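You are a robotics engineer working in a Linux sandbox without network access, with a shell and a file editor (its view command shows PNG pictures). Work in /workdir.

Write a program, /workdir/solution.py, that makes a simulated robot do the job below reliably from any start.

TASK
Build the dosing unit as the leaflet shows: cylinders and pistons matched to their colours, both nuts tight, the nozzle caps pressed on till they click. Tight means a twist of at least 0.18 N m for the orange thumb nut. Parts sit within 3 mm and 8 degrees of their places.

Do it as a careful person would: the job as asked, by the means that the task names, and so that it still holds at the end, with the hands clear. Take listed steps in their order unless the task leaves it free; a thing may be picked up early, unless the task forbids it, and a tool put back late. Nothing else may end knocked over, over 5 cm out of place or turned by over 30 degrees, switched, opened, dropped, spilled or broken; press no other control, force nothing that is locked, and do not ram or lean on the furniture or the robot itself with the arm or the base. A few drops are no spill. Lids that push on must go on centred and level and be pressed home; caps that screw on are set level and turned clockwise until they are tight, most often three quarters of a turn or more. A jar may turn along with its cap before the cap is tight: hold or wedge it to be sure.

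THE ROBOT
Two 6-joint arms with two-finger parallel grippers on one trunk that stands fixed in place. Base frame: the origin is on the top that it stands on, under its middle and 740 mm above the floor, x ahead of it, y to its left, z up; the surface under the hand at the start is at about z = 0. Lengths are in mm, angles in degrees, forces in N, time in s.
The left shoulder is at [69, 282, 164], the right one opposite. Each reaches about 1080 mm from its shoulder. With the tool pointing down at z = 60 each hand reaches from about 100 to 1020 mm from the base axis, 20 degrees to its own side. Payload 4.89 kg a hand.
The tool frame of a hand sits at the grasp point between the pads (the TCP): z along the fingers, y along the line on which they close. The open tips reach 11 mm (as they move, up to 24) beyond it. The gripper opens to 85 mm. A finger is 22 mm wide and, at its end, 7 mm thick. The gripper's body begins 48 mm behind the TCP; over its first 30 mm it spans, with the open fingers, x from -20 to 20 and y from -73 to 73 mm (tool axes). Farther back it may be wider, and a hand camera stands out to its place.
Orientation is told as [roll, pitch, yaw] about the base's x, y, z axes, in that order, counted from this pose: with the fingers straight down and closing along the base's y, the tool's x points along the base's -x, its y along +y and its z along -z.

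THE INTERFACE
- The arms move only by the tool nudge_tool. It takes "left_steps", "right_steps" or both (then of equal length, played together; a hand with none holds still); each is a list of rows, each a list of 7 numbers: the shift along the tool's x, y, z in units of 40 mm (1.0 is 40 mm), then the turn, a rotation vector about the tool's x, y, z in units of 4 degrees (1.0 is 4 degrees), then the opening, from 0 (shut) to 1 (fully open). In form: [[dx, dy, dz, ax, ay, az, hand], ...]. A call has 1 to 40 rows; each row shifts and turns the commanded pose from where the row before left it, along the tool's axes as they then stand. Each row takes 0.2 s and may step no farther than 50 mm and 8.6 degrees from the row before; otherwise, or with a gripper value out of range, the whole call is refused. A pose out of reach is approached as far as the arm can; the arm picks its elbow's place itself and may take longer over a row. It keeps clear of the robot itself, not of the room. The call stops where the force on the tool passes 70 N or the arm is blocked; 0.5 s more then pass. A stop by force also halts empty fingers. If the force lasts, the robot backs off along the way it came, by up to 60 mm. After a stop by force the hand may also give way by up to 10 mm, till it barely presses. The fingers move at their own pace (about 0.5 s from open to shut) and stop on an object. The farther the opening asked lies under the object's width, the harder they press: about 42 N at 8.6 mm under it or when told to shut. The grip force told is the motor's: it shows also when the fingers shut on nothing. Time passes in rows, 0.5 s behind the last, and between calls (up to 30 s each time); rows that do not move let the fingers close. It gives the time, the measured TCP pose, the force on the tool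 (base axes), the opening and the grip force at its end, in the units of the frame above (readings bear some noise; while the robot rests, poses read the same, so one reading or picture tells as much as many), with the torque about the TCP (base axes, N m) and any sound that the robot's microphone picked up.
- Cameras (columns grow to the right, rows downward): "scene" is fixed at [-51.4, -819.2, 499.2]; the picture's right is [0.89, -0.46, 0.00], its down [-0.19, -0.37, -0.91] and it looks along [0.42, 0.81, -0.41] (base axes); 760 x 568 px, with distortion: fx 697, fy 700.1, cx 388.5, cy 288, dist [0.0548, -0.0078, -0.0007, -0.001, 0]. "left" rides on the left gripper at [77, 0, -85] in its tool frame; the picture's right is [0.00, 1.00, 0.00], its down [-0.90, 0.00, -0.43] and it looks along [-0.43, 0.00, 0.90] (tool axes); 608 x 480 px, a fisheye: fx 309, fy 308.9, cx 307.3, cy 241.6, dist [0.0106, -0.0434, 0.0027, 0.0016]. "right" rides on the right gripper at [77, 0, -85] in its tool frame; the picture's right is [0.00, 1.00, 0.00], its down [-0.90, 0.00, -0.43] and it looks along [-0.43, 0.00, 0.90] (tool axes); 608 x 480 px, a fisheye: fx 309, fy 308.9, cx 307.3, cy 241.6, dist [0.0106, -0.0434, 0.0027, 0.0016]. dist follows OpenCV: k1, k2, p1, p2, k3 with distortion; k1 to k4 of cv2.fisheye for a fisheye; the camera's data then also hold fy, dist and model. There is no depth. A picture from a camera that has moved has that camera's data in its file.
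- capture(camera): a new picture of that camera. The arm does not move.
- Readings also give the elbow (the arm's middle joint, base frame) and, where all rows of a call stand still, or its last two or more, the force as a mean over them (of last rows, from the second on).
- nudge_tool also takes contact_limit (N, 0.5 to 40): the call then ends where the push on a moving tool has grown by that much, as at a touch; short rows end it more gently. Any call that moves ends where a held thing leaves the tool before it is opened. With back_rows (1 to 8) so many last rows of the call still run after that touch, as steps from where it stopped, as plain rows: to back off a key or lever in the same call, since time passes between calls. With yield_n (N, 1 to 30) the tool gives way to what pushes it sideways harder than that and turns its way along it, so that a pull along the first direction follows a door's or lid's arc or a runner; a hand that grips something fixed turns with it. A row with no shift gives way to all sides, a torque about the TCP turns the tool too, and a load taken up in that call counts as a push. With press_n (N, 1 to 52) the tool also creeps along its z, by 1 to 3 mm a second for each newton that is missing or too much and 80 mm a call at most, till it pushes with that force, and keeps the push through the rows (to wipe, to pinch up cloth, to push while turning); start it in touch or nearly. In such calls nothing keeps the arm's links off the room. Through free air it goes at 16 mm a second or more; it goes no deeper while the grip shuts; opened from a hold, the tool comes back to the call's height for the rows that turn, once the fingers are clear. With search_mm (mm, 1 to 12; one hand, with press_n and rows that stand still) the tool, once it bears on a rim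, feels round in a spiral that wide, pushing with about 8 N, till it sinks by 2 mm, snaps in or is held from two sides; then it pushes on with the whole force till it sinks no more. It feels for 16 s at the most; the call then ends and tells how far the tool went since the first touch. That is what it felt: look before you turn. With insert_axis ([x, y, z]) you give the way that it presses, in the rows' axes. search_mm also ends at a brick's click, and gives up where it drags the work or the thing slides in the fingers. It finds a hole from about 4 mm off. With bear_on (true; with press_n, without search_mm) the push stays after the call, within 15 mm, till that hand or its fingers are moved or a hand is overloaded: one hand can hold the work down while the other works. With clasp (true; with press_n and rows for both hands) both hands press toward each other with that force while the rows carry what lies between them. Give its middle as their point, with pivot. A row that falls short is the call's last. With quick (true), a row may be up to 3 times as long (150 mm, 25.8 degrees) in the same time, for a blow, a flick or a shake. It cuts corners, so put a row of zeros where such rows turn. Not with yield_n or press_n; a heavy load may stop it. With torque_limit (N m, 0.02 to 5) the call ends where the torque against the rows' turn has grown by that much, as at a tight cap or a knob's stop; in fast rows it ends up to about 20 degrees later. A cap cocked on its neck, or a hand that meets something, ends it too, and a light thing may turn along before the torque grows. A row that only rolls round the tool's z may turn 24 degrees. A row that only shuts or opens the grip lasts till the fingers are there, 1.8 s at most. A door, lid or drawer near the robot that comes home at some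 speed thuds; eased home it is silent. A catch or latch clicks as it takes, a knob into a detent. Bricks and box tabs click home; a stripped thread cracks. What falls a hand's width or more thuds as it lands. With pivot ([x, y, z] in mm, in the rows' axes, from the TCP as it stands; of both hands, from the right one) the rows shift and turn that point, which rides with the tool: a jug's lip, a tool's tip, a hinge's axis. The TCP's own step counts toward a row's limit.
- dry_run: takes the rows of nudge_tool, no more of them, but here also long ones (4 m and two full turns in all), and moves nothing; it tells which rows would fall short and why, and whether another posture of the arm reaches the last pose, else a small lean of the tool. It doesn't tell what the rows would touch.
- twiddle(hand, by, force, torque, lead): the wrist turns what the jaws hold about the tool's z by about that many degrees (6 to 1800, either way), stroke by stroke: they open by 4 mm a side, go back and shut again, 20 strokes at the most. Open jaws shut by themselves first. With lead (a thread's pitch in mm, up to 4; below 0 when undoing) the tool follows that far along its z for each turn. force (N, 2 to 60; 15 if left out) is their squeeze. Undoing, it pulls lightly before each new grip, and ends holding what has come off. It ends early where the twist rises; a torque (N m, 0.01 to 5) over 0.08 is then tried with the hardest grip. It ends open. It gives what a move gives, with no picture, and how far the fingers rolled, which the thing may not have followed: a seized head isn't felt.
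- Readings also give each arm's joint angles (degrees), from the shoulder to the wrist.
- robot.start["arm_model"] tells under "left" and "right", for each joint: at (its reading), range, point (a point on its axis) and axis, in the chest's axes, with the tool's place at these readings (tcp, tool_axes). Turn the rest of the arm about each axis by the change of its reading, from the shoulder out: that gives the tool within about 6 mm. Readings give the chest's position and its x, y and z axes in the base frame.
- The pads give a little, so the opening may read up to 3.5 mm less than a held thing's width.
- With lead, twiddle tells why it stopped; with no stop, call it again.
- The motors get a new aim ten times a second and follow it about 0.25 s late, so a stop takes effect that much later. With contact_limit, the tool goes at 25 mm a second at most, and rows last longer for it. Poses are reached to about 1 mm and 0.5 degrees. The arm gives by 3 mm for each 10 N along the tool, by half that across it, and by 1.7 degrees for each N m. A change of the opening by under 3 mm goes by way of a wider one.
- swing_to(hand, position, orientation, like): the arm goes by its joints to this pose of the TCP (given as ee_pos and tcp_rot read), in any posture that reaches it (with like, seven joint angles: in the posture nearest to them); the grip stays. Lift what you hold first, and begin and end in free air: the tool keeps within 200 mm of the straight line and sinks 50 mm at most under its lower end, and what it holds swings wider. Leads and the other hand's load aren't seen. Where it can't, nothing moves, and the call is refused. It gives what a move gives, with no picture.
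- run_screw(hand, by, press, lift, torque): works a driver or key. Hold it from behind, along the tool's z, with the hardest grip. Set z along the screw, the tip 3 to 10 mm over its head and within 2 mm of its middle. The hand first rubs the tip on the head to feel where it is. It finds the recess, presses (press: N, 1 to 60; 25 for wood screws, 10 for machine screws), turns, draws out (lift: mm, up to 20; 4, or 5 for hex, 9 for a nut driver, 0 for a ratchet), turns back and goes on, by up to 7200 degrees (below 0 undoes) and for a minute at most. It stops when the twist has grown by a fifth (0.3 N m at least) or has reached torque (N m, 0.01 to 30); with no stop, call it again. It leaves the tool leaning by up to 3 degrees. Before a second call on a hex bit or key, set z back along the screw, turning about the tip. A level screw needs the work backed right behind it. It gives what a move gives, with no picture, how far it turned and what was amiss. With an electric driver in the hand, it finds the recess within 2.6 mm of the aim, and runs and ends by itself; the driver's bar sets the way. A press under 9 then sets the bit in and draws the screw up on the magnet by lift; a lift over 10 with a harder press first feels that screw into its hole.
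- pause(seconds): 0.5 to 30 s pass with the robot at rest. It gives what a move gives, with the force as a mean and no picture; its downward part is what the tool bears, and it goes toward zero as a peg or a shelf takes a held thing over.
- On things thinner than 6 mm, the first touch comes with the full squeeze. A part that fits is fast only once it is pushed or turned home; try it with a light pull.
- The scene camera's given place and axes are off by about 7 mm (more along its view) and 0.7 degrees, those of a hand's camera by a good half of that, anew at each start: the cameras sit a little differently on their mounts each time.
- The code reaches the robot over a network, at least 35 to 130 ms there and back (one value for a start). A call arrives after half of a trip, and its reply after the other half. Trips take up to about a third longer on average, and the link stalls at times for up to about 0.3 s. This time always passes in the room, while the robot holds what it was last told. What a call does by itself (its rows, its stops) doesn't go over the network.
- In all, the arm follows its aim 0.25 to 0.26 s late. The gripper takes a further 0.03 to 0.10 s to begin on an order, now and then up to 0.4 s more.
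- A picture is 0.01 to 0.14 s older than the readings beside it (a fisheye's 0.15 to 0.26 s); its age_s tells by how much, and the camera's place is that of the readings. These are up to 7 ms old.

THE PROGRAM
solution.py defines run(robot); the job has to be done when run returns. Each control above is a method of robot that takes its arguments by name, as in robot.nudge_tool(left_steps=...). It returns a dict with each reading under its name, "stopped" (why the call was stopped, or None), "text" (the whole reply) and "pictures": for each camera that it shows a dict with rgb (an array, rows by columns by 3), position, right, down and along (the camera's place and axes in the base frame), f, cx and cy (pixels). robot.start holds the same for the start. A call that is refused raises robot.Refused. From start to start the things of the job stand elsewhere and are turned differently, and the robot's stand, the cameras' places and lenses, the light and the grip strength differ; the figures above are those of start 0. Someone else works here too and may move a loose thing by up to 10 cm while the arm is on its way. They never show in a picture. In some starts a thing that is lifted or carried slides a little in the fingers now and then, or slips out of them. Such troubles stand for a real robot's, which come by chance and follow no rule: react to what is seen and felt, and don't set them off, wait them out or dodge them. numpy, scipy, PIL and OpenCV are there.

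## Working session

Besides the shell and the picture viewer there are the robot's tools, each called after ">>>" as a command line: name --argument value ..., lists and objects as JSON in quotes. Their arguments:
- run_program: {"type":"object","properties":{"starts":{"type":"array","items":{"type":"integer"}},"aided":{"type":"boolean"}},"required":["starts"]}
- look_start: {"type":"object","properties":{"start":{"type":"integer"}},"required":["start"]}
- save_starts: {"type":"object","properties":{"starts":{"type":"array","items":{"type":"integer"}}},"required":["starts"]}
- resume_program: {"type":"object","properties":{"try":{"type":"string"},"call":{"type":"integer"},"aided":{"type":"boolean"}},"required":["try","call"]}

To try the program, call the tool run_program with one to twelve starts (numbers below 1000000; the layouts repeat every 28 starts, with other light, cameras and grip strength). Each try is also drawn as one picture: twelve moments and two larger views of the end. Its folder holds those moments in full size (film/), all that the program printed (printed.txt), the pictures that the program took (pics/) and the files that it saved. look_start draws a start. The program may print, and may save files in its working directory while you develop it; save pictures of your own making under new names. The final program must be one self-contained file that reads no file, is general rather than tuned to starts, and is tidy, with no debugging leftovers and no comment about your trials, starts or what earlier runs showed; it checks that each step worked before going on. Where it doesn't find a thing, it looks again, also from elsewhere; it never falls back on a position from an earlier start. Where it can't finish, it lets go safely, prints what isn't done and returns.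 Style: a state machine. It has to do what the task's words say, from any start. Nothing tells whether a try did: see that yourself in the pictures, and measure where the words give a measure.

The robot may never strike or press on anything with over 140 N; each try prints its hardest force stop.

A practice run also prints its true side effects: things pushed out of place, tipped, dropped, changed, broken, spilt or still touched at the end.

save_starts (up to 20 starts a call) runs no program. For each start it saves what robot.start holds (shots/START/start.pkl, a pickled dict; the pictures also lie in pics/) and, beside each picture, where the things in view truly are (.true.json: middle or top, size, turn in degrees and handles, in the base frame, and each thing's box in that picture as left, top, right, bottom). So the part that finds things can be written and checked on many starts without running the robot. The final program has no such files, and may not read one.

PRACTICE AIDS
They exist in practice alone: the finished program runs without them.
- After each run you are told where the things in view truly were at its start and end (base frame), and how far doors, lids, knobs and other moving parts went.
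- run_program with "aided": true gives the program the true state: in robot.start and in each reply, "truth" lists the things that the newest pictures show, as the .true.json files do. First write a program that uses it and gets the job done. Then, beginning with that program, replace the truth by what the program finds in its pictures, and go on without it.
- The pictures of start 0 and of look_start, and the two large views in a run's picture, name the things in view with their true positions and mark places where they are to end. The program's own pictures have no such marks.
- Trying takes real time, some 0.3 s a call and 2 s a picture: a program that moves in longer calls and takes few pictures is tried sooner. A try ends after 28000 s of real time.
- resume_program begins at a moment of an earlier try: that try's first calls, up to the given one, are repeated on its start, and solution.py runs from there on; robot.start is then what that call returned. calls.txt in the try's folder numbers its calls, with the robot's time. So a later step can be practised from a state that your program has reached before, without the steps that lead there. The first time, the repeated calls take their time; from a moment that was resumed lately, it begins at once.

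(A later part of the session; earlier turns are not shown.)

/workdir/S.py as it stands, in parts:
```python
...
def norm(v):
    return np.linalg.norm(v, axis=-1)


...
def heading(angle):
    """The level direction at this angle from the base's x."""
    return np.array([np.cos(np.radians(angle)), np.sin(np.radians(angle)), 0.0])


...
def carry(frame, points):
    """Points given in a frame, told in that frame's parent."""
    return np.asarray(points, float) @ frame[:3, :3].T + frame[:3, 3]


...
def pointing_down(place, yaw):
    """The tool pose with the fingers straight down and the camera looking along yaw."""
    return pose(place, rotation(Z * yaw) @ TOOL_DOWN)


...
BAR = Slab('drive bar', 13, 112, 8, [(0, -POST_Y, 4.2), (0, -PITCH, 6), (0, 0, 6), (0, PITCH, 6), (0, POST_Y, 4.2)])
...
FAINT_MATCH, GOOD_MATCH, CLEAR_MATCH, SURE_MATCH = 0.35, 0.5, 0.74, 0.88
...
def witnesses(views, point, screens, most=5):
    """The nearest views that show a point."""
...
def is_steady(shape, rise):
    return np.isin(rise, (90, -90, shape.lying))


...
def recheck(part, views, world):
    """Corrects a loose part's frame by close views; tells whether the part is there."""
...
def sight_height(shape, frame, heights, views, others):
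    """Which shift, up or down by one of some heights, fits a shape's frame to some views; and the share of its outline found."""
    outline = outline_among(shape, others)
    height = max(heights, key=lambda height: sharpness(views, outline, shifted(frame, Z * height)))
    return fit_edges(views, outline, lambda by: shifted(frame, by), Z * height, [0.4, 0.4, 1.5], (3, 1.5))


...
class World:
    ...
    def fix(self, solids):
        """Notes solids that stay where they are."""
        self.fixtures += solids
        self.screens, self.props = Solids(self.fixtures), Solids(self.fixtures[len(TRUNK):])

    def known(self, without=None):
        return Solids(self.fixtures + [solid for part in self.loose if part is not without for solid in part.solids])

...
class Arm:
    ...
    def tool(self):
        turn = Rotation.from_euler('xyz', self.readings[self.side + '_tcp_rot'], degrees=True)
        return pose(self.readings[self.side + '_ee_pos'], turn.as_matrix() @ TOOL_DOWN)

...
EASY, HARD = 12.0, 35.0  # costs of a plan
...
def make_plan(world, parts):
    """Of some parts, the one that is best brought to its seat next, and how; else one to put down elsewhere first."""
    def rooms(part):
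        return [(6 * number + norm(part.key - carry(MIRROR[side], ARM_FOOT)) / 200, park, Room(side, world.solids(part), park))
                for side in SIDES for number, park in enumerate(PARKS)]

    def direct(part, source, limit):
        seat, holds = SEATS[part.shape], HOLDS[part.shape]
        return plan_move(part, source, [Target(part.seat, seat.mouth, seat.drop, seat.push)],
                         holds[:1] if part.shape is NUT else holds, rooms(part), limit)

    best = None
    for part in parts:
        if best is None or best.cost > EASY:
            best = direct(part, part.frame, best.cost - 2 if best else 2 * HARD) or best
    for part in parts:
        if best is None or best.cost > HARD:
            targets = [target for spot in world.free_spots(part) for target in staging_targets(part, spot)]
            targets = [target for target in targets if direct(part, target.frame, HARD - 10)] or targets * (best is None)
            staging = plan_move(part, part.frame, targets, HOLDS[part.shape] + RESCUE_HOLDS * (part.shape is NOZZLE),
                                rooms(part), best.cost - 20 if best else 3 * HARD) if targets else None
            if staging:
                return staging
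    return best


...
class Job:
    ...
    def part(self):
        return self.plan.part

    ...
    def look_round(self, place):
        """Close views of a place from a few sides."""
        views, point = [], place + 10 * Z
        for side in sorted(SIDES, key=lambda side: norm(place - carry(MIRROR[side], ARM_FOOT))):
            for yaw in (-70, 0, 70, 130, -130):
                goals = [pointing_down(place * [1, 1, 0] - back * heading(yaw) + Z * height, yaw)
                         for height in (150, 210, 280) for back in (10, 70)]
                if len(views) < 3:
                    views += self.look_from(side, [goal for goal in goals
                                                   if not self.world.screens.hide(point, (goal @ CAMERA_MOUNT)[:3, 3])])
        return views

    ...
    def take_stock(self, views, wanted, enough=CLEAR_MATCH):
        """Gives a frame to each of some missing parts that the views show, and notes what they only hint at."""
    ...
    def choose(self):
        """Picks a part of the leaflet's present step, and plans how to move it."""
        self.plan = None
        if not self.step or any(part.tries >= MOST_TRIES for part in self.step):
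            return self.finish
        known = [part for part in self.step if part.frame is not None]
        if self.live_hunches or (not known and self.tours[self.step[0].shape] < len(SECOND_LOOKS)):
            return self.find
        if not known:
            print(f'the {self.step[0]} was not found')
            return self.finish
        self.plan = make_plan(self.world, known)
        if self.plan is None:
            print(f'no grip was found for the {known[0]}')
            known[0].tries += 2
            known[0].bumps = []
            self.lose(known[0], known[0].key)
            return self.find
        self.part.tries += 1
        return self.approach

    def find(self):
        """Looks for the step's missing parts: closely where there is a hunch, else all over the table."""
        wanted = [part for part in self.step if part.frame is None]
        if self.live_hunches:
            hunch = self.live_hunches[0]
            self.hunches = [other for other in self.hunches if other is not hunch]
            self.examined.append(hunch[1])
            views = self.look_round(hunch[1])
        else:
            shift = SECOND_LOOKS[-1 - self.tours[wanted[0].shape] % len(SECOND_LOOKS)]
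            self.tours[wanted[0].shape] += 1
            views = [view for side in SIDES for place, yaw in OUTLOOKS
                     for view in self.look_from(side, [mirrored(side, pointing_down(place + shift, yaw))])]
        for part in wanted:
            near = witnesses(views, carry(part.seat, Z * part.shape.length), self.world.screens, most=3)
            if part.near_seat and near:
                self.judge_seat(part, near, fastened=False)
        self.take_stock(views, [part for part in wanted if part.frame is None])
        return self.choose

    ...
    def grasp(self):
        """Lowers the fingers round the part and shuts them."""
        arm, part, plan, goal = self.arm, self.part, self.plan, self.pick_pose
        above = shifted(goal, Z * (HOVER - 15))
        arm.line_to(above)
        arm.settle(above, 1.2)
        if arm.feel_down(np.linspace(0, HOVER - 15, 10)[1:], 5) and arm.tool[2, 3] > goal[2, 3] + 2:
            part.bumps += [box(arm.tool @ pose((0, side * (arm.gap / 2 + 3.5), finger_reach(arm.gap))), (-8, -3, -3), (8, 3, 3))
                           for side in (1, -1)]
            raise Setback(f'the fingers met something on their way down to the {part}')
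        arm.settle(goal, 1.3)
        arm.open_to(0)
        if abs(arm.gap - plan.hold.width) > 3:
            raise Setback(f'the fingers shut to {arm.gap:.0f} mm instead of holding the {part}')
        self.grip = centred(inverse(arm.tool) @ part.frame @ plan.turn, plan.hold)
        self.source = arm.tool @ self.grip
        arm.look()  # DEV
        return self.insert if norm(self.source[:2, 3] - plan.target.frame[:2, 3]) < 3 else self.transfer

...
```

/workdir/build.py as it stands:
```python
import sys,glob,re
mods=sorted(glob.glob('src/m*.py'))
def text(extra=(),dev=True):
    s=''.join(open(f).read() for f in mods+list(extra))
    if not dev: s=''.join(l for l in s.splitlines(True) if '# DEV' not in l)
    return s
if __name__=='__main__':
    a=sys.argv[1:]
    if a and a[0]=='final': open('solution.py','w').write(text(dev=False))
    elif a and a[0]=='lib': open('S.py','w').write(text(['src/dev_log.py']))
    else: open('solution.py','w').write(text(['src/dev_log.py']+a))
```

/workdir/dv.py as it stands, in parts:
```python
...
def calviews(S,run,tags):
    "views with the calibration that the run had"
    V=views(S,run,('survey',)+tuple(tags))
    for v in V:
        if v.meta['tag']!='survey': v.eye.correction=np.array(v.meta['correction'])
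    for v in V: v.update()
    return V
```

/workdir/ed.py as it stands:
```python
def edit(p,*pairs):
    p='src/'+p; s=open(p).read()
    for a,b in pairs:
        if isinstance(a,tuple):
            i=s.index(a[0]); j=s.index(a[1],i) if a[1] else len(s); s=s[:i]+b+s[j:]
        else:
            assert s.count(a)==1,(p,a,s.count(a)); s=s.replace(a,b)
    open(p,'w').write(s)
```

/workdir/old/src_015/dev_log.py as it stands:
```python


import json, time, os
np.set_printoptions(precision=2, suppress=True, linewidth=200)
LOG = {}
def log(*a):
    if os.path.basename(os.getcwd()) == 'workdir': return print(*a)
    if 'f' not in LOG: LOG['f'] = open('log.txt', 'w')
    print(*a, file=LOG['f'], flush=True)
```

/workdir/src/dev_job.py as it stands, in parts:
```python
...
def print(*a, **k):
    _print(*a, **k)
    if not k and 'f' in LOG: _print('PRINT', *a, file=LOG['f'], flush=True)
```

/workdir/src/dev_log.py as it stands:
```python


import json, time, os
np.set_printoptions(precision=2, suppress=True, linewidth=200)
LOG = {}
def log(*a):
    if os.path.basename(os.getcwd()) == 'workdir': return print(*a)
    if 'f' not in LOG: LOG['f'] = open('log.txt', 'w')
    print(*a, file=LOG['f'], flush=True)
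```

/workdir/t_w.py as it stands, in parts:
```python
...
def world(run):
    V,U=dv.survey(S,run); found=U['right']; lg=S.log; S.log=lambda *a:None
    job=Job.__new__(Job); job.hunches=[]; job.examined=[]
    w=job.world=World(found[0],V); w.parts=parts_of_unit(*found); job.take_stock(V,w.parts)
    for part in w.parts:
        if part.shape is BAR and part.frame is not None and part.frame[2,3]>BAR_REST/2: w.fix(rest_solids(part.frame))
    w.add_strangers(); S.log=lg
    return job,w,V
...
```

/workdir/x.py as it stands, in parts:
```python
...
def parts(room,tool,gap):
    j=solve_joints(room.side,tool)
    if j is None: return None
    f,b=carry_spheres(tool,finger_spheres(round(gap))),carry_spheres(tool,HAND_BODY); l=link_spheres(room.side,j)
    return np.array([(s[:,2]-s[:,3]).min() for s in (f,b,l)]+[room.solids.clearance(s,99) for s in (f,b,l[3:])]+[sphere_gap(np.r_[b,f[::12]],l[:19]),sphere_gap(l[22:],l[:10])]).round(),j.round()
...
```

View /workdir/v/p.png

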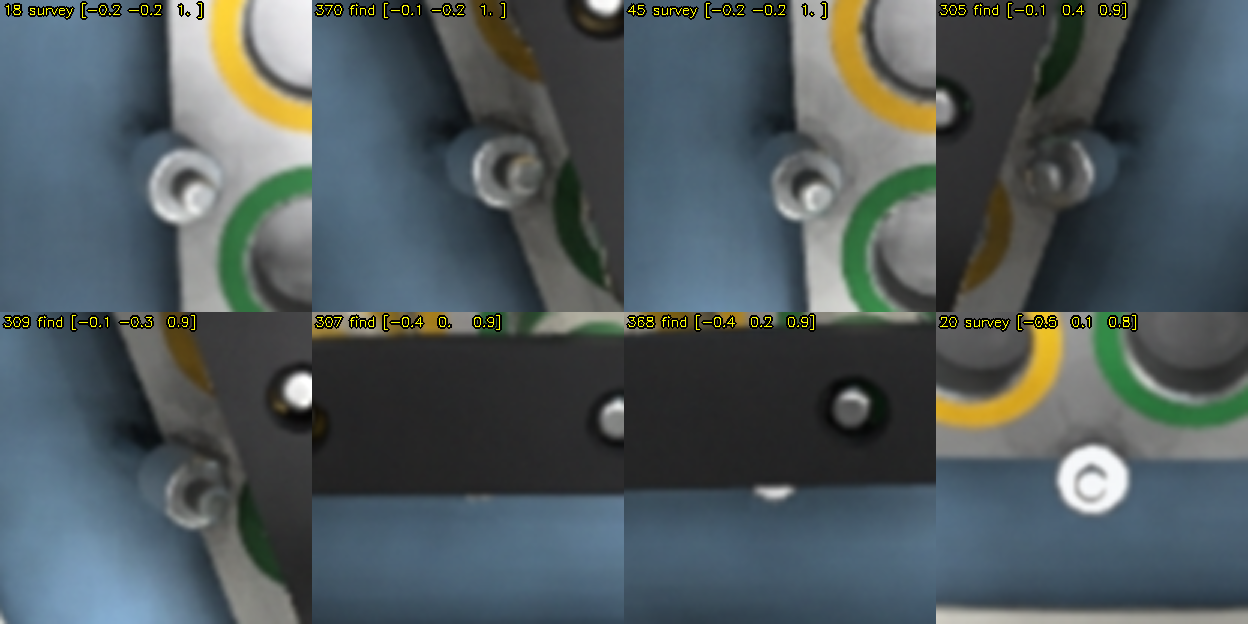

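```bash
cd /workdir && python3 - <<'E'
from ed import edit
edit('m8_job.py',
("            for yaw in (-70, 0, 70, 130, -130):\n                goals = [pointing_down(place * [1, 1, 0] - back * heading(yaw) + Z * height, yaw)\n                         for height in (150, 210, 280) for back in (10, 70)]\n",
 "            for yaw in (-90, 90, 0, 135, -135):\n                goals = [pointing_down(place * [1, 1, 0] + ahead * heading(yaw) + Z * height, yaw)\n                         for height in (130, 200, 280) for ahead in (45, -10, -70)]\n"),
("        self.take_stock(views, [part for part in wanted if part.frame is None])\n",
 "        last_resort = len(views) <= 3 and self.tours[wanted[0].shape] > 0\n        self.take_stock(views, [part for part in wanted if part.frame is None], GOOD_MATCH if last_resort else CLEAR_MATCH)\n"),
("            self.tours[wanted[0].shape] += 1\n","            self.tours[wanted[0].shape] += 1\n            self.examined = []\n"))
edit('m7_planning.py',("        if best is None or best.cost > EASY:\n","        if (best is None or best.cost > EASY) and (part.shape is BAR or is_steady(part.shape, part.rise)):\n"))
E
python3 build.py lib; cat > t_a.py <<'E'
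import t_w,sys,time,pickle,dv,S,copy
from S import *
LN=dict(cylinder=55.8,piston=70.3,bar=8,nut=17.8,nozzle=59,cap=16)
for run in sys.argv[1:]:
    job,w,V=t_w.world(run); fx=list(w.fixtures); lines=[]; S.log=lambda *a:lines.append(' '.join(map(str,a))); n=0
    for v in dv.calviews(S,run,('approach','transfer')):
        m=v.meta
        if m['tag']=='survey': continue
        w.fixtures=list(fx)
        for p,(f,s) in zip(w.parts,m['parts']):
            p.frame=None if f is None else np.array(f); p.seated=s
            if s: w.fixtures+=p.solids
        w.fix([]); p=w.parts[m['part']]; sh=m['name'].split()[-1]; lines.clear()
        C=[t for t in m['truth'] if sh in t['name']] or [dict(centre=[0,0,0],tilt=0)]
        if m['tag']=='transfer':
            F=v.tool@np.array(m['grip']); s,share=sight_height(p.shape,F,-np.arange(13.),[v],w.known(p)); c=carry(F,Z*LN[sh]/2); e=min(C,key=lambda t:norm(t['centre']-c))['centre']-c
            if min(s[2],e[2])<-1.8 or share<.45: print(run[-4:],m['call'],sh,'hold est',s[2].round(1),'true',e[2].round(1),round(share,2))
            continue
        if not witnesses([v],p.summit,w.screens): print(run[-4:],m['call'],sh,'hidden'); continue
        ok=recheck(p,[v],w); c=carry(p.frame,Z*LN[sh]/2); t=min(C,key=lambda t:norm(t['centre']-c)); e=norm(t['centre']-c); n+=1
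        if not ok or e>1.5 or abs(90-p.rise-t['tilt'])>7 or len(lines)>1: print(run[-4:],m['call'],sh,ok,'err',e.round(1),'rise',p.rise,'tilt',t['tilt'],'|',' | '.join(l[:l.index('[')] for l in lines))
E
R=$(ls runs | grep 015_); python3 t_a.py $(echo $R | cut -d' ' -f1-6) > v/f1.txt 2>&1 & python3 t_a.py $(echo $R | cut -d' ' -f7-12) > v/f2.txt 2>&1; wait; cat v/f1.txt v/f2.txt | cut -c1-200
```

```text
2801 175 nut True err 0.4 rise 90.0 tilt 0 | recheck nut 1.01 0.82  |    other nut 1.01 0.84 
2801 189 nut True err 0.3 rise 90.0 tilt 0 | recheck nut 1.05 0.87  |    other nut 1.05 0.89 
2801 266 cap True err 0.4 rise 90.0 tilt 0 | recheck cap 1.04 0.69  |    other cap 1.04 0.71 
2802 223 nozzle True err 0.9 rise 0.0 tilt 90 | recheck nozzle 0.75 0.58  |    other nozzle 1.0 0.58 
2802 273 nozzle hidden
2802 295 nozzle hidden
2802 303 nozzle hidden
2802 311 nozzle hidden
2804 193 nozzle True err 1.5 rise 0.0 tilt 90 | recheck nozzle 0.81 0.69 
2804 267 cap True err 0.8 rise 90.0 tilt 0 | recheck cap 1.05 0.69  |    other cap 1.05 0.73 
2805 69 cylinder True err 0.4 rise 90.0 tilt 0 | recheck yellow cylinder 0.74 0.76  |    other yellow cylinder 0.77 0.76 
2805 215 nut True err 0.2 rise 90.0 tilt 0 | recheck nut 1.04 0.83  |    other nut 1.04 0.84 
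2805 311 nozzle True err 1.6 rise 0.0 tilt 90 | recheck nozzle 1.0 0.61 
2805 326 nozzle False err 176.9 rise 0.0 tilt 90 | recheck nozzle 0.12 0.3  |    other nozzle 0.33 0.33  |    other nozzle 0.17 0.42  |    other nozzle 0.24 0.42  |    other nozzle 0.33 0.42 
2806 152 bar hold est -1.4 true -2.3 0.86
2806 184 nut True err 0.8 rise 90.0 tilt 0 | recheck nut 0.99 0.82  |    other nut 0.99 0.82 
2806 262 nozzle hold est -2.3 true -1.2 0.8
2806 271 nozzle True err 0.2 rise 0.0 tilt 90 | recheck nozzle 0.75 0.81  |    other nozzle 0.75 0.82 
2806 286 cap True err 0.6 rise 90.0 tilt 0 | recheck cap 0.96 0.77  |    other cap 1.0 0.81 
2806 318 cap True err 0.5 rise 90.0 tilt 0 | recheck cap 0.76 0.49  |    other cap 1.07 0.7 
2806 325 cap hold est -12.0 true -1.0 0.57
2806 385 cap hold est -9.6 true 0.3 0.46
2806 392 cap True err 0.1 rise 90.0 tilt 0 | recheck cap 0.99 0.63  |    other cap 1.08 0.8 
2806 466 cap True err 0.7 rise 90.0 tilt 0 | recheck cap 1.0 0.67  |    other cap 1.08 0.75 
2806 545 cap True err 0.3 rise 90.0 tilt 0 | recheck cap 1.0 0.62  |    other cap 1.08 0.78 
2806 623 cap True err 0.7 rise 90.0 tilt 0 | recheck cap 0.84 0.52  |    other cap 1.07 0.63 
2806 632 cap hold est -1.9 true 0.1 0.59
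2806 691 cap hold est -7.6 true 0.7 0.38
2806 700 cap True err 0.1 rise 90.0 tilt 0 | recheck cap 1.0 0.54  |    other cap 1.08 0.71 
2806 707 cap hold est -9.9 true 0.1 0.57
2806 782 cap True err 0.5 rise 90.0 tilt 0 | recheck cap 0.75 0.44  |    other cap 1.08 0.59 
2808 170 nut True err 0.5 rise 90.0 tilt 0 | recheck nut 1.01 0.82  |    other nut 1.01 0.84 
2808 205 nut True err 0.3 rise 90.0 tilt 0 | recheck nut 1.06 0.8  |    other nut 1.06 0.81 
2808 226 nozzle True err 0.8 rise 0.0 tilt 90 | recheck nozzle 0.88 0.51  |    other nozzle 0.94 0.58 
2809 184 nut True err 0.4 rise 90.0 tilt 0 | recheck nut 1.07 0.83  |    other nut 1.07 0.84 
2809 231 nozzle hold est -2.1 true 0.5 0.7
2810 106 piston hold est -9.9 true -7.8 0.65
2810 161 piston hold est -9.6 true -7.8 0.7
2810 310 nozzle True err 0.3 rise 0.0 tilt 90 | recheck nozzle 0.42 0.65  |    other nozzle 0.7 0.6 
2810 312 nozzle hidden
2810 320 nozzle True err 0.3 rise 0.0 tilt 90 | recheck nozzle 0.5 0.67  |    other nozzle 0.53 0.66 
2810 322 nozzle False err 30.7 rise -43.5 tilt 90 | recheck nozzle -0.14 0.23  |    other nozzle 0.53 0.36  |    other nozzle 0.35 0.67  |    other nozzle 0.78 0.6  |    other nozzle 0.7 0.64 
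2810 330 nozzle False err 1.8 rise 0.0 tilt 90 | recheck nozzle 0.37 0.61  |    other nozzle 0.75 0.47  |    other nozzle 0.41 0.65 
2810 332 nozzle hidden
2811 164 nut True err 0.6 rise 90.0 tilt 0 | recheck nut 1.06 0.76  |    other nut 1.06 0.79 
2811 186 nut True err 0.7 rise 90.0 tilt 0 | recheck nut 1.02 0.87  |    other nut 1.02 0.88 
2811 285 nozzle hidden
2811 313 nozzle True err 0.4 rise 0.0 tilt 90 | recheck nozzle 0.83 0.52  |    other nozzle 1.0 0.78 
2811 380 cap True err 0.2 rise 90.0 tilt 0 | recheck cap 1.05 0.62  |    other cap 1.08 0.67 
2812 52 cylinder False err 95.9 rise 90.0 tilt 0 | recheck yellow cylinder -0.18 0.0 
2812 92 cylinder hold est -3.4 true -3.5 0.78
2812 160 cylinder hold est -6.2 true -6.2 0.8
2812 311 nut True err 0.3 rise 90.0 tilt 0 | recheck nut 1.04 0.86  |    other nut 1.05 0.88 
2812 404 nozzle False err 59.4 rise 90.0 tilt 0 | recheck nozzle 0.08 0.34 
2812 419 nozzle False err 285.6 rise 0.0 tilt 0 | recheck nozzle 0.02 0.37  |    other nozzle 0.36 0.4  |    other nozzle 0.27 0.51  |    other nozzle 0.31 0.65  |    other nozzle 0.29 0.36 
2812 452 nozzle True err 0.4 rise 0.0 tilt 90 | recheck nozzle 0.86 0.44  |    other nozzle 1.0 0.63 
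2813 133 piston True err 2.0 rise 6.2 tilt 84 | recheck green piston 0.95 0.74 
```

```bash
cd /workdir && ls && wc -l src/*.py && cat build.py ed.py
```

```text
S.py
bases.pkl
build.py
cal007.npy
cal007_0.npy
cal007_10.npy
cal007_m1.npy
cal007_m2.npy
dv.py
ed.py
fake.py
geo.py
lay.py
lib0.py
old
pics
runs
shots
solution.py
src
start0
t7.py
t_a.py
t_b.py
t_c.py
t_c2.py
t_c3.py
t_d.py
t_f.py
t_h.py
t_h2.py
t_i.py
t_i2.py
t_i3.py
t_j.py
t_k.py
t_k2.py
t_m.py
t_n.py
t_n2.py
t_p.py
t_q.py
t_q2.py
t_q2b.py
t_q3.py
t_q4.py
t_q5.py
t_q6.py
t_r.py
t_s.py
t_t.py
t_v.py
t_w.py
t_w2.py
t_z.py
t_z2.py
util.py
v
x.py
y.py
    27 src/dev_band.py
    49 src/dev_job.py
     9 src/dev_log.py
    33 src/dev_probe.py
    65 src/dev_survey.py
   188 src/m0_geometry.py
   124 src/m1_camera.py
   151 src/m2_edges.py
   225 src/m3_shapes.py
   293 src/m4_finding.py
   164 src/m5_world.py
   136 src/m6_arm.py
   265 src/m7_planning.py
   407 src/m8_job.py
  2136 total
import sys,glob,re
mods=sorted(glob.glob('src/m*.py'))
def text(extra=(),dev=True):
    s=''.join(open(f).read() for f in mods+list(extra))
    if not dev: s=''.join(l for l in s.splitlines(True) if '# DEV' not in l)
    return s
if __name__=='__main__':
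    a=sys.argv[1:]
    if a and a[0]=='final': open('solution.py','w').write(text(dev=False))
    elif a and a[0]=='lib': open('S.py','w').write(text(['src/dev_log.py']))
    else: open('solution.py','w').write(text(['src/dev_log.py']+a))
def edit(p,*pairs):
    p='src/'+p; s=open(p).read()
    for a,b in pairs:
        if isinstance(a,tuple):
            i=s.index(a[0]); j=s.index(a[1],i) if a[1] else len(s); s=s[:i]+b+s[j:]
        else:
            assert s.count(a)==1,(p,a,s.count(a)); s=s.replace(a,b)
    open(p,'w').write(s)
```

```bash
cd /workdir && cat src/m8_job.py
```

```text
# ---------------------------------------------------------------- the job

OUTLOOKS = [((330, -370, 330), 0), ((470, -340, 330), 0), ((470, -110, 330), 0), ((290, -90, 330), 0),
            ((210, -150, 330), -120)]  # of the right hand: place and yaw
RING_LOOKS = [((0, 0, 240), -90, 0), ((0, 0, 150), -90, 0), ((-10, 0, 140), 0, 0), ((0, 0, 150), 90, 0),
              ((-80, 0, 190), 0, 30), ((-80, 0, 330), 0, 0)]  # from the middle ring: place, yaw and tilt
SECOND_LOOKS = [np.array(shift) for shift in ((0.0, 0, 0), (-35, 30, 10), (25, -35, 20))]
NUDGES = [(0, 0), (0, 0), (2.5, 0), (-2.5, 0), (0, 2), (0, -2), (4.5, 0), (-4.5, 0)]  # along the pads and across them
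MOST_TRIES = 8
NUT_TWIST, THREAD_PITCH = 0.3, 1.0


def mirrored(side, frame):
    return MIRROR[side] @ frame @ MIRROR[side]


def centred(grip, hold):
    """A part's frame in the tool's, once the closing fingers have drawn it square between them."""
    square = rotation(np.degrees(np.cross(grip[:3, :3] @ hold.axes[:, 1], Y))) @ grip[:3, :3]
    return pose(carry(grip, hold.point) * [1, 0, 1] - square @ hold.point, square)


def probing(travel):
    """Depths for a way down that is slow at its start and its end."""
    depths = [0.0]
    while depths[-1] < travel:
        depths.append(min(travel, depths[-1] + (3 if 10 < depths[-1] < travel - 7 else 1.2)))
    return depths[1:] + [travel]


class Job:
    """The state machine: each state is a method that gives the next state, and the last gives None."""

    def __init__(self, robot):
        readings = dict(robot.start)
        self.arms = {side: Arm(robot, side, readings) for side in SIDES}
        self.world = self.plan = None
        self.grip = None  # the frame of the held part in the tool's
        self.source = None  # where the held part was taken from
        self.hunches = []  # (part, place): where a missing part was last seen, or half seen
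        self.examined = []  # places that have had a close look
        self.tours = collections.Counter()  # how often the table was searched for each shape

    def run(self):
        state = self.survey
        while state:
            try:
                state = state()
            except Setback as setback:
                print(f'{state.__name__}: {setback}')
                state = self.finish if state in (self.survey, self.let_go) else self.recover

    # ------------------------------------------------------------ what several states share

    @property
    def arm(self):
        return self.arms[self.plan.side]

    @property
    def part(self):
        return self.plan.part

    @property
    def step(self):
        """The parts that are left of the leaflet's present step."""
        loose = self.world.loose
        return [part for part in loose if part.shape is loose[0].shape]

    @property
    def live_hunches(self):
        """The hunches that may lead to a missing part of the present step."""
        kinds = [(part.shape, part.colour) for part in self.step if part.frame is None]
        return [hunch for hunch in self.hunches if (hunch[0].shape, hunch[0].colour) in kinds]

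    @property
    def pick_pose(self):
        return grip_pose(self.part.frame @ self.plan.turn, self.plan.hold)

    @property
    def height(self):
        """How far the held part is above its target."""
        return (self.arm.tool @ self.grip)[2, 3] - self.plan.target.frame[2, 3]

    @property
    def holding(self):
        return self.grip is not None and self.arm.opening == 0 and abs(self.arm.gap - self.plan.hold.width) < 3

    @property
    def bound_for_seat(self):
        return norm(self.plan.target.frame[:3, 3] - self.part.seat[:3, 3]) < 1

    def room(self, arm, without=None):
        other = self.arms[SIDES[arm.side]]
        return Room(arm.side, self.world.solids(without), solve_joints(other.side, other.tool, slack=180))

    def travel(self, arm, goal, load=None):
        """Takes an arm to a tool pose, clear of all that is known; tells whether there was a way."""
        spheres = None if load is None else carry_spheres(self.grip, load.shape.spheres)
        stations = self.room(arm, load).route(arm.aim, goal, max(arm.gap, arm.opening * FULL_GAP), spheres)
        if stations:
            arm.sweep(stations)
        return bool(stations)

    def make_way(self, side, park=PARKS[0]):
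        """Parks the arm that is not on this side."""
        other = self.arms[SIDES[side]]
        goal = tool_pose(other.side, park)
        if apart(other.tool, goal)[0] > 10 and not self.travel(other, goal):
            raise Setback(f'the {other.side} arm has no free way to its resting place')

    def look_from(self, side, goals):
        """A list with the view from the first of some tool poses that an arm can get to; empty if there is none."""
        arm, room = self.arms[side], Room(side, self.world.solids(), PARKS[0])
        for goal in goals:
            if room.clearance(goal, FULL_GAP) > 10:
                self.make_way(side)
                arm.opening = 1.0
                if self.travel(arm, goal):
                    return [arm.look()]
        return []

    def look_round(self, place):
        """Close views of a place from a few sides."""
        views, point = [], place + 10 * Z
        for side in sorted(SIDES, key=lambda side: norm(place - carry(MIRROR[side], ARM_FOOT))):
            for yaw in (-90, 90, 0, 135, -135):
                goals = [pointing_down(place * [1, 1, 0] + ahead * heading(yaw) + Z * height, yaw)
                         for height in (130, 200, 280) for ahead in (45, -10, -70)]
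                if len(views) < 3:
                    views += self.look_from(side, [goal for goal in goals
                                                   if not self.world.screens.hide(point, (goal @ CAMERA_MOUNT)[:3, 3])])
        return views

    def hover(self):
        """Brings the hand over the place where it is to grip."""
        self.make_way(self.plan.side, self.plan.park)
        self.arm.opening = self.plan.pick_gap / FULL_GAP
        if not self.travel(self.arm, shifted(self.pick_pose, Z * HOVER)):
            raise Setback(f'the {self.arm.side} arm has no free way to the {self.part}')

    def check_hold(self):
        """Makes sure that the part is still held, and notes how far it has slid down between the fingers."""
        arm = self.arm
        if not self.holding:
            raise Setback(f'the {self.part} has slipped out of the fingers')
        view = arm.look()
        shift, share = sight_height(self.part.shape, view.tool @ self.grip, -np.arange(13.0), [view], self.world.known(self.part))
        log('   hold', self.part, shift, round(share, 2)) if shift[2] < -1.5 or share < 0.45 else None  # DEV
        if share > 0.45 and shift[2] < -1.8:
            self.grip = inverse(view.tool) @ shifted(view.tool @ self.grip, Z * (shift[2] + 0.5))

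    def take_stock(self, views, wanted, enough=CLEAR_MATCH):
        """Gives a frame to each of some missing parts that the views show, and notes what they only hint at."""
        world, leads = self.world, {}
        for part in sorted(wanted, key=lambda part: part.shape is NOZZLE):
            kind = part.shape, part.colour
            if kind not in leads:
                leads[kind] = search_bar(views, world) if part.shape is BAR else search(*kind, views, world)
            taken = Solids(TRUNK + [solid for other in world.parts for solid in other.solids])
            for mark, frame in leads[kind]:
                key = carry(frame, Z * part.shape.key_height)
                if taken.distances(key[None]).min() < 0.6 * part.shape.radius:
                    continue
                log('   lead', part, round(mark, 2), key, frame[:3, 2])  # DEV
                if mark > enough:
                    world.put(part, frame)
                    break
                known = self.examined + [place for _, place in self.hunches]
                if mark > FAINT_MATCH and all(norm(key - place) > 40 for place in known):
                    self.hunches.append((part, key))

    def lose(self, part, place):
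        part.frame = None
        self.hunches.insert(0, (part, place * [1, 1, 0] + Z * self.world.floor_at(place)))

    def judge_seat(self, part, views, fastened):
        """Notes whether the views show a part home in its seat, or part of the way in."""
        height = sight_in_seat(part, views, self.world)
        if height is not None:
            part.frame = shifted(part.seat, Z * max(0, height))
            part.seated = height < 2.5 and (fastened or part.shape is not NUT)
            if part.seated:
                self.world.fix(part.solids)
        return height is not None

    # ------------------------------------------------------------ the states

    def survey(self):
        """Looks the table over with both hands, finds the base and calibrates the cameras on its rings."""
        for arm in self.arms.values():
            arm.rise(400 - arm.tool[2, 3])
            arm.swing(tool_pose(arm.side, PARKS[0]))
        views = []
        for arm in self.arms.values():
            own, found = [], None
            for shift in SECOND_LOOKS:
                own += [arm.look_from(mirrored(arm.side, pointing_down(place + shift, yaw))) for place, yaw in OUTLOOKS]
                rings = [numbers for numbers, _ in filter(None, map(find_rings, own))]
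                if rings:
                    centre = pose(np.median(rings, axis=0)[:3])
                    for place, yaw, tilt in RING_LOOKS:
                        look = pose(place + shift / 3, rotation(Z * yaw) @ rotation(-Y * tilt) @ TOOL_DOWN)
                        own.append(arm.look_from(centre @ mirrored(arm.side, look)))
                    found = calibrate(arm.eye, own)
                if found:
                    break
            arm.swing(tool_pose(arm.side, PARKS[0]))
            if not found:
                raise Setback('the base with its three rings was not found')
            views += own
        for view in views:
            view.update()
        world = self.world = World(found[0], views)
        world.parts = parts_of_unit(*found)
        self.take_stock(views, world.parts)
        for part in world.parts:
            if part.shape is BAR and part.frame is not None and part.frame[2, 3] > BAR_REST / 2:
                world.fix(rest_solids(part.frame))
        world.add_strangers()
        return self.choose

    def choose(self):
        """Picks a part of the leaflet's present step, and plans how to move it."""
        self.plan = None
        if not self.step or any(part.tries >= MOST_TRIES for part in self.step):
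            return self.finish
        known = [part for part in self.step if part.frame is not None]
        if self.live_hunches or (not known and self.tours[self.step[0].shape] < len(SECOND_LOOKS)):
            return self.find
        if not known:
            print(f'the {self.step[0]} was not found')
            return self.finish
        self.plan = make_plan(self.world, known)
        if self.plan is None:
            print(f'no grip was found for the {known[0]}')
            known[0].tries += 2
            known[0].bumps = []
            self.lose(known[0], known[0].key)
            return self.find
        self.part.tries += 1
        return self.approach

    def find(self):
        """Looks for the step's missing parts: closely where there is a hunch, else all over the table."""
        wanted = [part for part in self.step if part.frame is None]
        if self.live_hunches:
            hunch = self.live_hunches[0]
            self.hunches = [other for other in self.hunches if other is not hunch]
            self.examined.append(hunch[1])
            views = self.look_round(hunch[1])
        else:
            shift = SECOND_LOOKS[-1 - self.tours[wanted[0].shape] % len(SECOND_LOOKS)]
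            self.tours[wanted[0].shape] += 1
            self.examined = []
            views = [view for side in SIDES for place, yaw in OUTLOOKS
                     for view in self.look_from(side, [mirrored(side, pointing_down(place + shift, yaw))])]
        for part in wanted:
            near = witnesses(views, carry(part.seat, Z * part.shape.length), self.world.screens, most=3)
            if part.near_seat and near:
                self.judge_seat(part, near, fastened=False)
        last_resort = len(views) <= 3 and self.tours[wanted[0].shape] > 0
        self.take_stock(views, [part for part in wanted if part.frame is None], GOOD_MATCH if last_resort else CLEAR_MATCH)
        return self.choose

    def approach(self):
        """Brings the hand over the part, and makes sure that it lies as it was thought to."""
        arm, part, plan, planned = self.arm, self.part, self.plan, self.pick_pose
        self.hover()
        if norm(part.frame[:2, 3] - part.seat[:2, 3]) < 1:
            return self.grasp
        views = witnesses([arm.look()], part.summit, self.world.screens)
        if not views:
            views = witnesses(self.look_round(part.key), part.summit, self.world.screens)
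            self.hover()
        if views and not recheck(part, views, self.world):
            print(f'the {part} is not where it was seen')
            self.lose(part, part.key)
            self.take_stock(views, [part], SURE_MATCH)
            return self.choose
        shift, turn = apart(planned, self.pick_pose)
        if turn > 15 or shift > 15 or self.room(arm, part).shaft(self.pick_pose, plan.pick_gap) < LEAST_CLEARANCE / 2:
            return self.choose
        return self.grasp

    def grasp(self):
        """Lowers the fingers round the part and shuts them."""
        arm, part, plan, goal = self.arm, self.part, self.plan, self.pick_pose
        above = shifted(goal, Z * (HOVER - 15))
        arm.line_to(above)
        arm.settle(above, 1.2)
        if arm.feel_down(np.linspace(0, HOVER - 15, 10)[1:], 5) and arm.tool[2, 3] > goal[2, 3] + 2:
            part.bumps += [box(arm.tool @ pose((0, side * (arm.gap / 2 + 3.5), finger_reach(arm.gap))), (-8, -3, -3), (8, 3, 3))
                           for side in (1, -1)]
            raise Setback(f'the fingers met something on their way down to the {part}')
        arm.settle(goal, 1.3)
        arm.open_to(0)
        if abs(arm.gap - plan.hold.width) > 3:
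            raise Setback(f'the fingers shut to {arm.gap:.0f} mm instead of holding the {part}')
        self.grip = centred(inverse(arm.tool) @ part.frame @ plan.turn, plan.hold)
        self.source = arm.tool @ self.grip
        arm.look()  # DEV
        return self.insert if norm(self.source[:2, 3] - plan.target.frame[:2, 3]) < 3 else self.transfer

    def transfer(self):
        """Carries the part over its target."""
        arm, target = self.arm, self.plan.target
        arm.rise(HOVER)
        over = shifted(target.frame, Z * (target.mouth + 25 - target.frame[2, 3])) @ inverse(self.grip)
        if not self.travel(arm, over, self.part):
            raise Setback(f'there is no free way to carry the {self.part}')
        self.check_hold()
        return self.insert

    def insert(self):
        """Lowers the part into its place; where it meets a rim, tries again a little to the side."""
        arm, part, plan, target = self.arm, self.part, self.plan, self.plan.target
        entry = target.mouth + 3 - target.frame[2, 3]
        enough = 7 if self.bound_for_seat and part.shape is NUT else plan.lift + 2.5
        part.near_seat |= self.bound_for_seat
        for number, (along, aside) in enumerate(NUDGES):
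            if number or self.height > entry:
                nudge = aside * arm.tool[:3, 1] + along * np.cross(arm.tool[:3, 1], Z)
                goal = shifted(target.frame, nudge * [1, 1, 0] + Z * entry) @ inverse(self.grip)
                arm.line_to(goal)
                arm.settle(goal, 0.9, self.grip[:3, 3])
            arm.feel_down(probing(self.height - (plan.lift or -2.5)), target.push)
            log('insert', part, 'nudge', along, aside, 'height', round(self.height, 1), 'lift', plan.lift, 'off', (arm.tool @ self.grip)[:2, 3] - target.frame[:2, 3], arm.heard)  # DEV
            snapped = 'snap' in arm.heard
            if not self.holding or not (snapped or self.height < enough):
                self.check_hold()
            if snapped or self.height < enough or not self.bound_for_seat:
                return self.tighten if self.bound_for_seat and part.shape is NUT else self.release
            arm.rise(entry - self.height)
        raise Setback(f'the {part} does not go into its place')

    def tighten(self):
        """Runs the nut down its stud till the twist rises."""
        arm, home = self.arm, self.plan.target.frame @ inverse(self.grip)
        for _ in range(6):
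            stopped = arm.call('twiddle', hand=arm.side, by=1800, force=15, torque=NUT_TWIST, lead=THREAD_PITCH)
            arm.opening = arm.gap / FULL_GAP
            if stopped:
                break
            arm.line_to(pose(home[:3, 3] + Z * max(1.5, self.height), arm.tool[:3, :3]))
        if not stopped or 'torque asked' not in stopped:
            raise Setback(f'the nut did not get tight: {stopped or "it keeps turning"}')
        return self.release

    def release(self):
        """Lets go, draws back and looks whether the part stays where it belongs."""
        arm, part, plan = self.arm, self.part, self.plan
        arm.open_to(plan.place_gap)
        self.grip, part.frame, part.bumps = None, plan.target.frame, []
        arm.rise(HOVER)
        view = arm.look()
        if not self.bound_for_seat:
            if not recheck(part, [view], self.world):
                self.lose(part, part.key)
                self.take_stock([view], [part], SURE_MATCH)
        elif not self.judge_seat(part, [view], fastened=True) or not part.seated:
            place = part.key
            if not self.judge_seat(part, self.look_round(place), fastened=True):
                print(f'the {part} did not stay in its place')
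                self.lose(part, place)
        return self.choose

    def recover(self):
        """After a setback: takes a part that is still held back to where it came from."""
        if self.plan is None:
            self.step[0].tries += 2
            return self.choose
        plan = self.plan
        self.arm.look()  # DEV
        self.part.failed.append((plan.side, id(plan.hold)))
        if self.holding and norm(self.source[:2, 3] - plan.target.frame[:2, 3]) > 3:
            self.plan = plan._replace(target=Target(self.source, self.source[2, 3], 0, 4), lift=0, place_gap=plan.pick_gap)
            return self.transfer
        return self.let_go

    def let_go(self):
        """Opens the hand, draws it back, and notes that the part has to be looked for."""
        arm, part = self.arm, self.part
        place = part.key if self.grip is None and part.frame is not None else arm.tool[:3, 3]
        if self.holding:
            arm.feel_down(np.arange(4, arm.tool[2, 3], 4.0), 4)
        arm.open_to(self.plan.pick_gap)
        self.grip = None
        self.lose(part, place)
        arm.rise(HOVER)
        return self.choose

    def finish(self):
        """Takes both hands away and tells what is not done."""
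        for side in SIDES if self.world else ():
            try:
                self.make_way(side)
            except Setback as setback:
                print(setback)
        left = [str(part) for part in self.world.loose] if self.world else ['all parts']
        print('Not done: ' + ', '.join(left) if left else 'The dosing unit is built.')
        return None


def run(robot):
    Job(robot).run()
```

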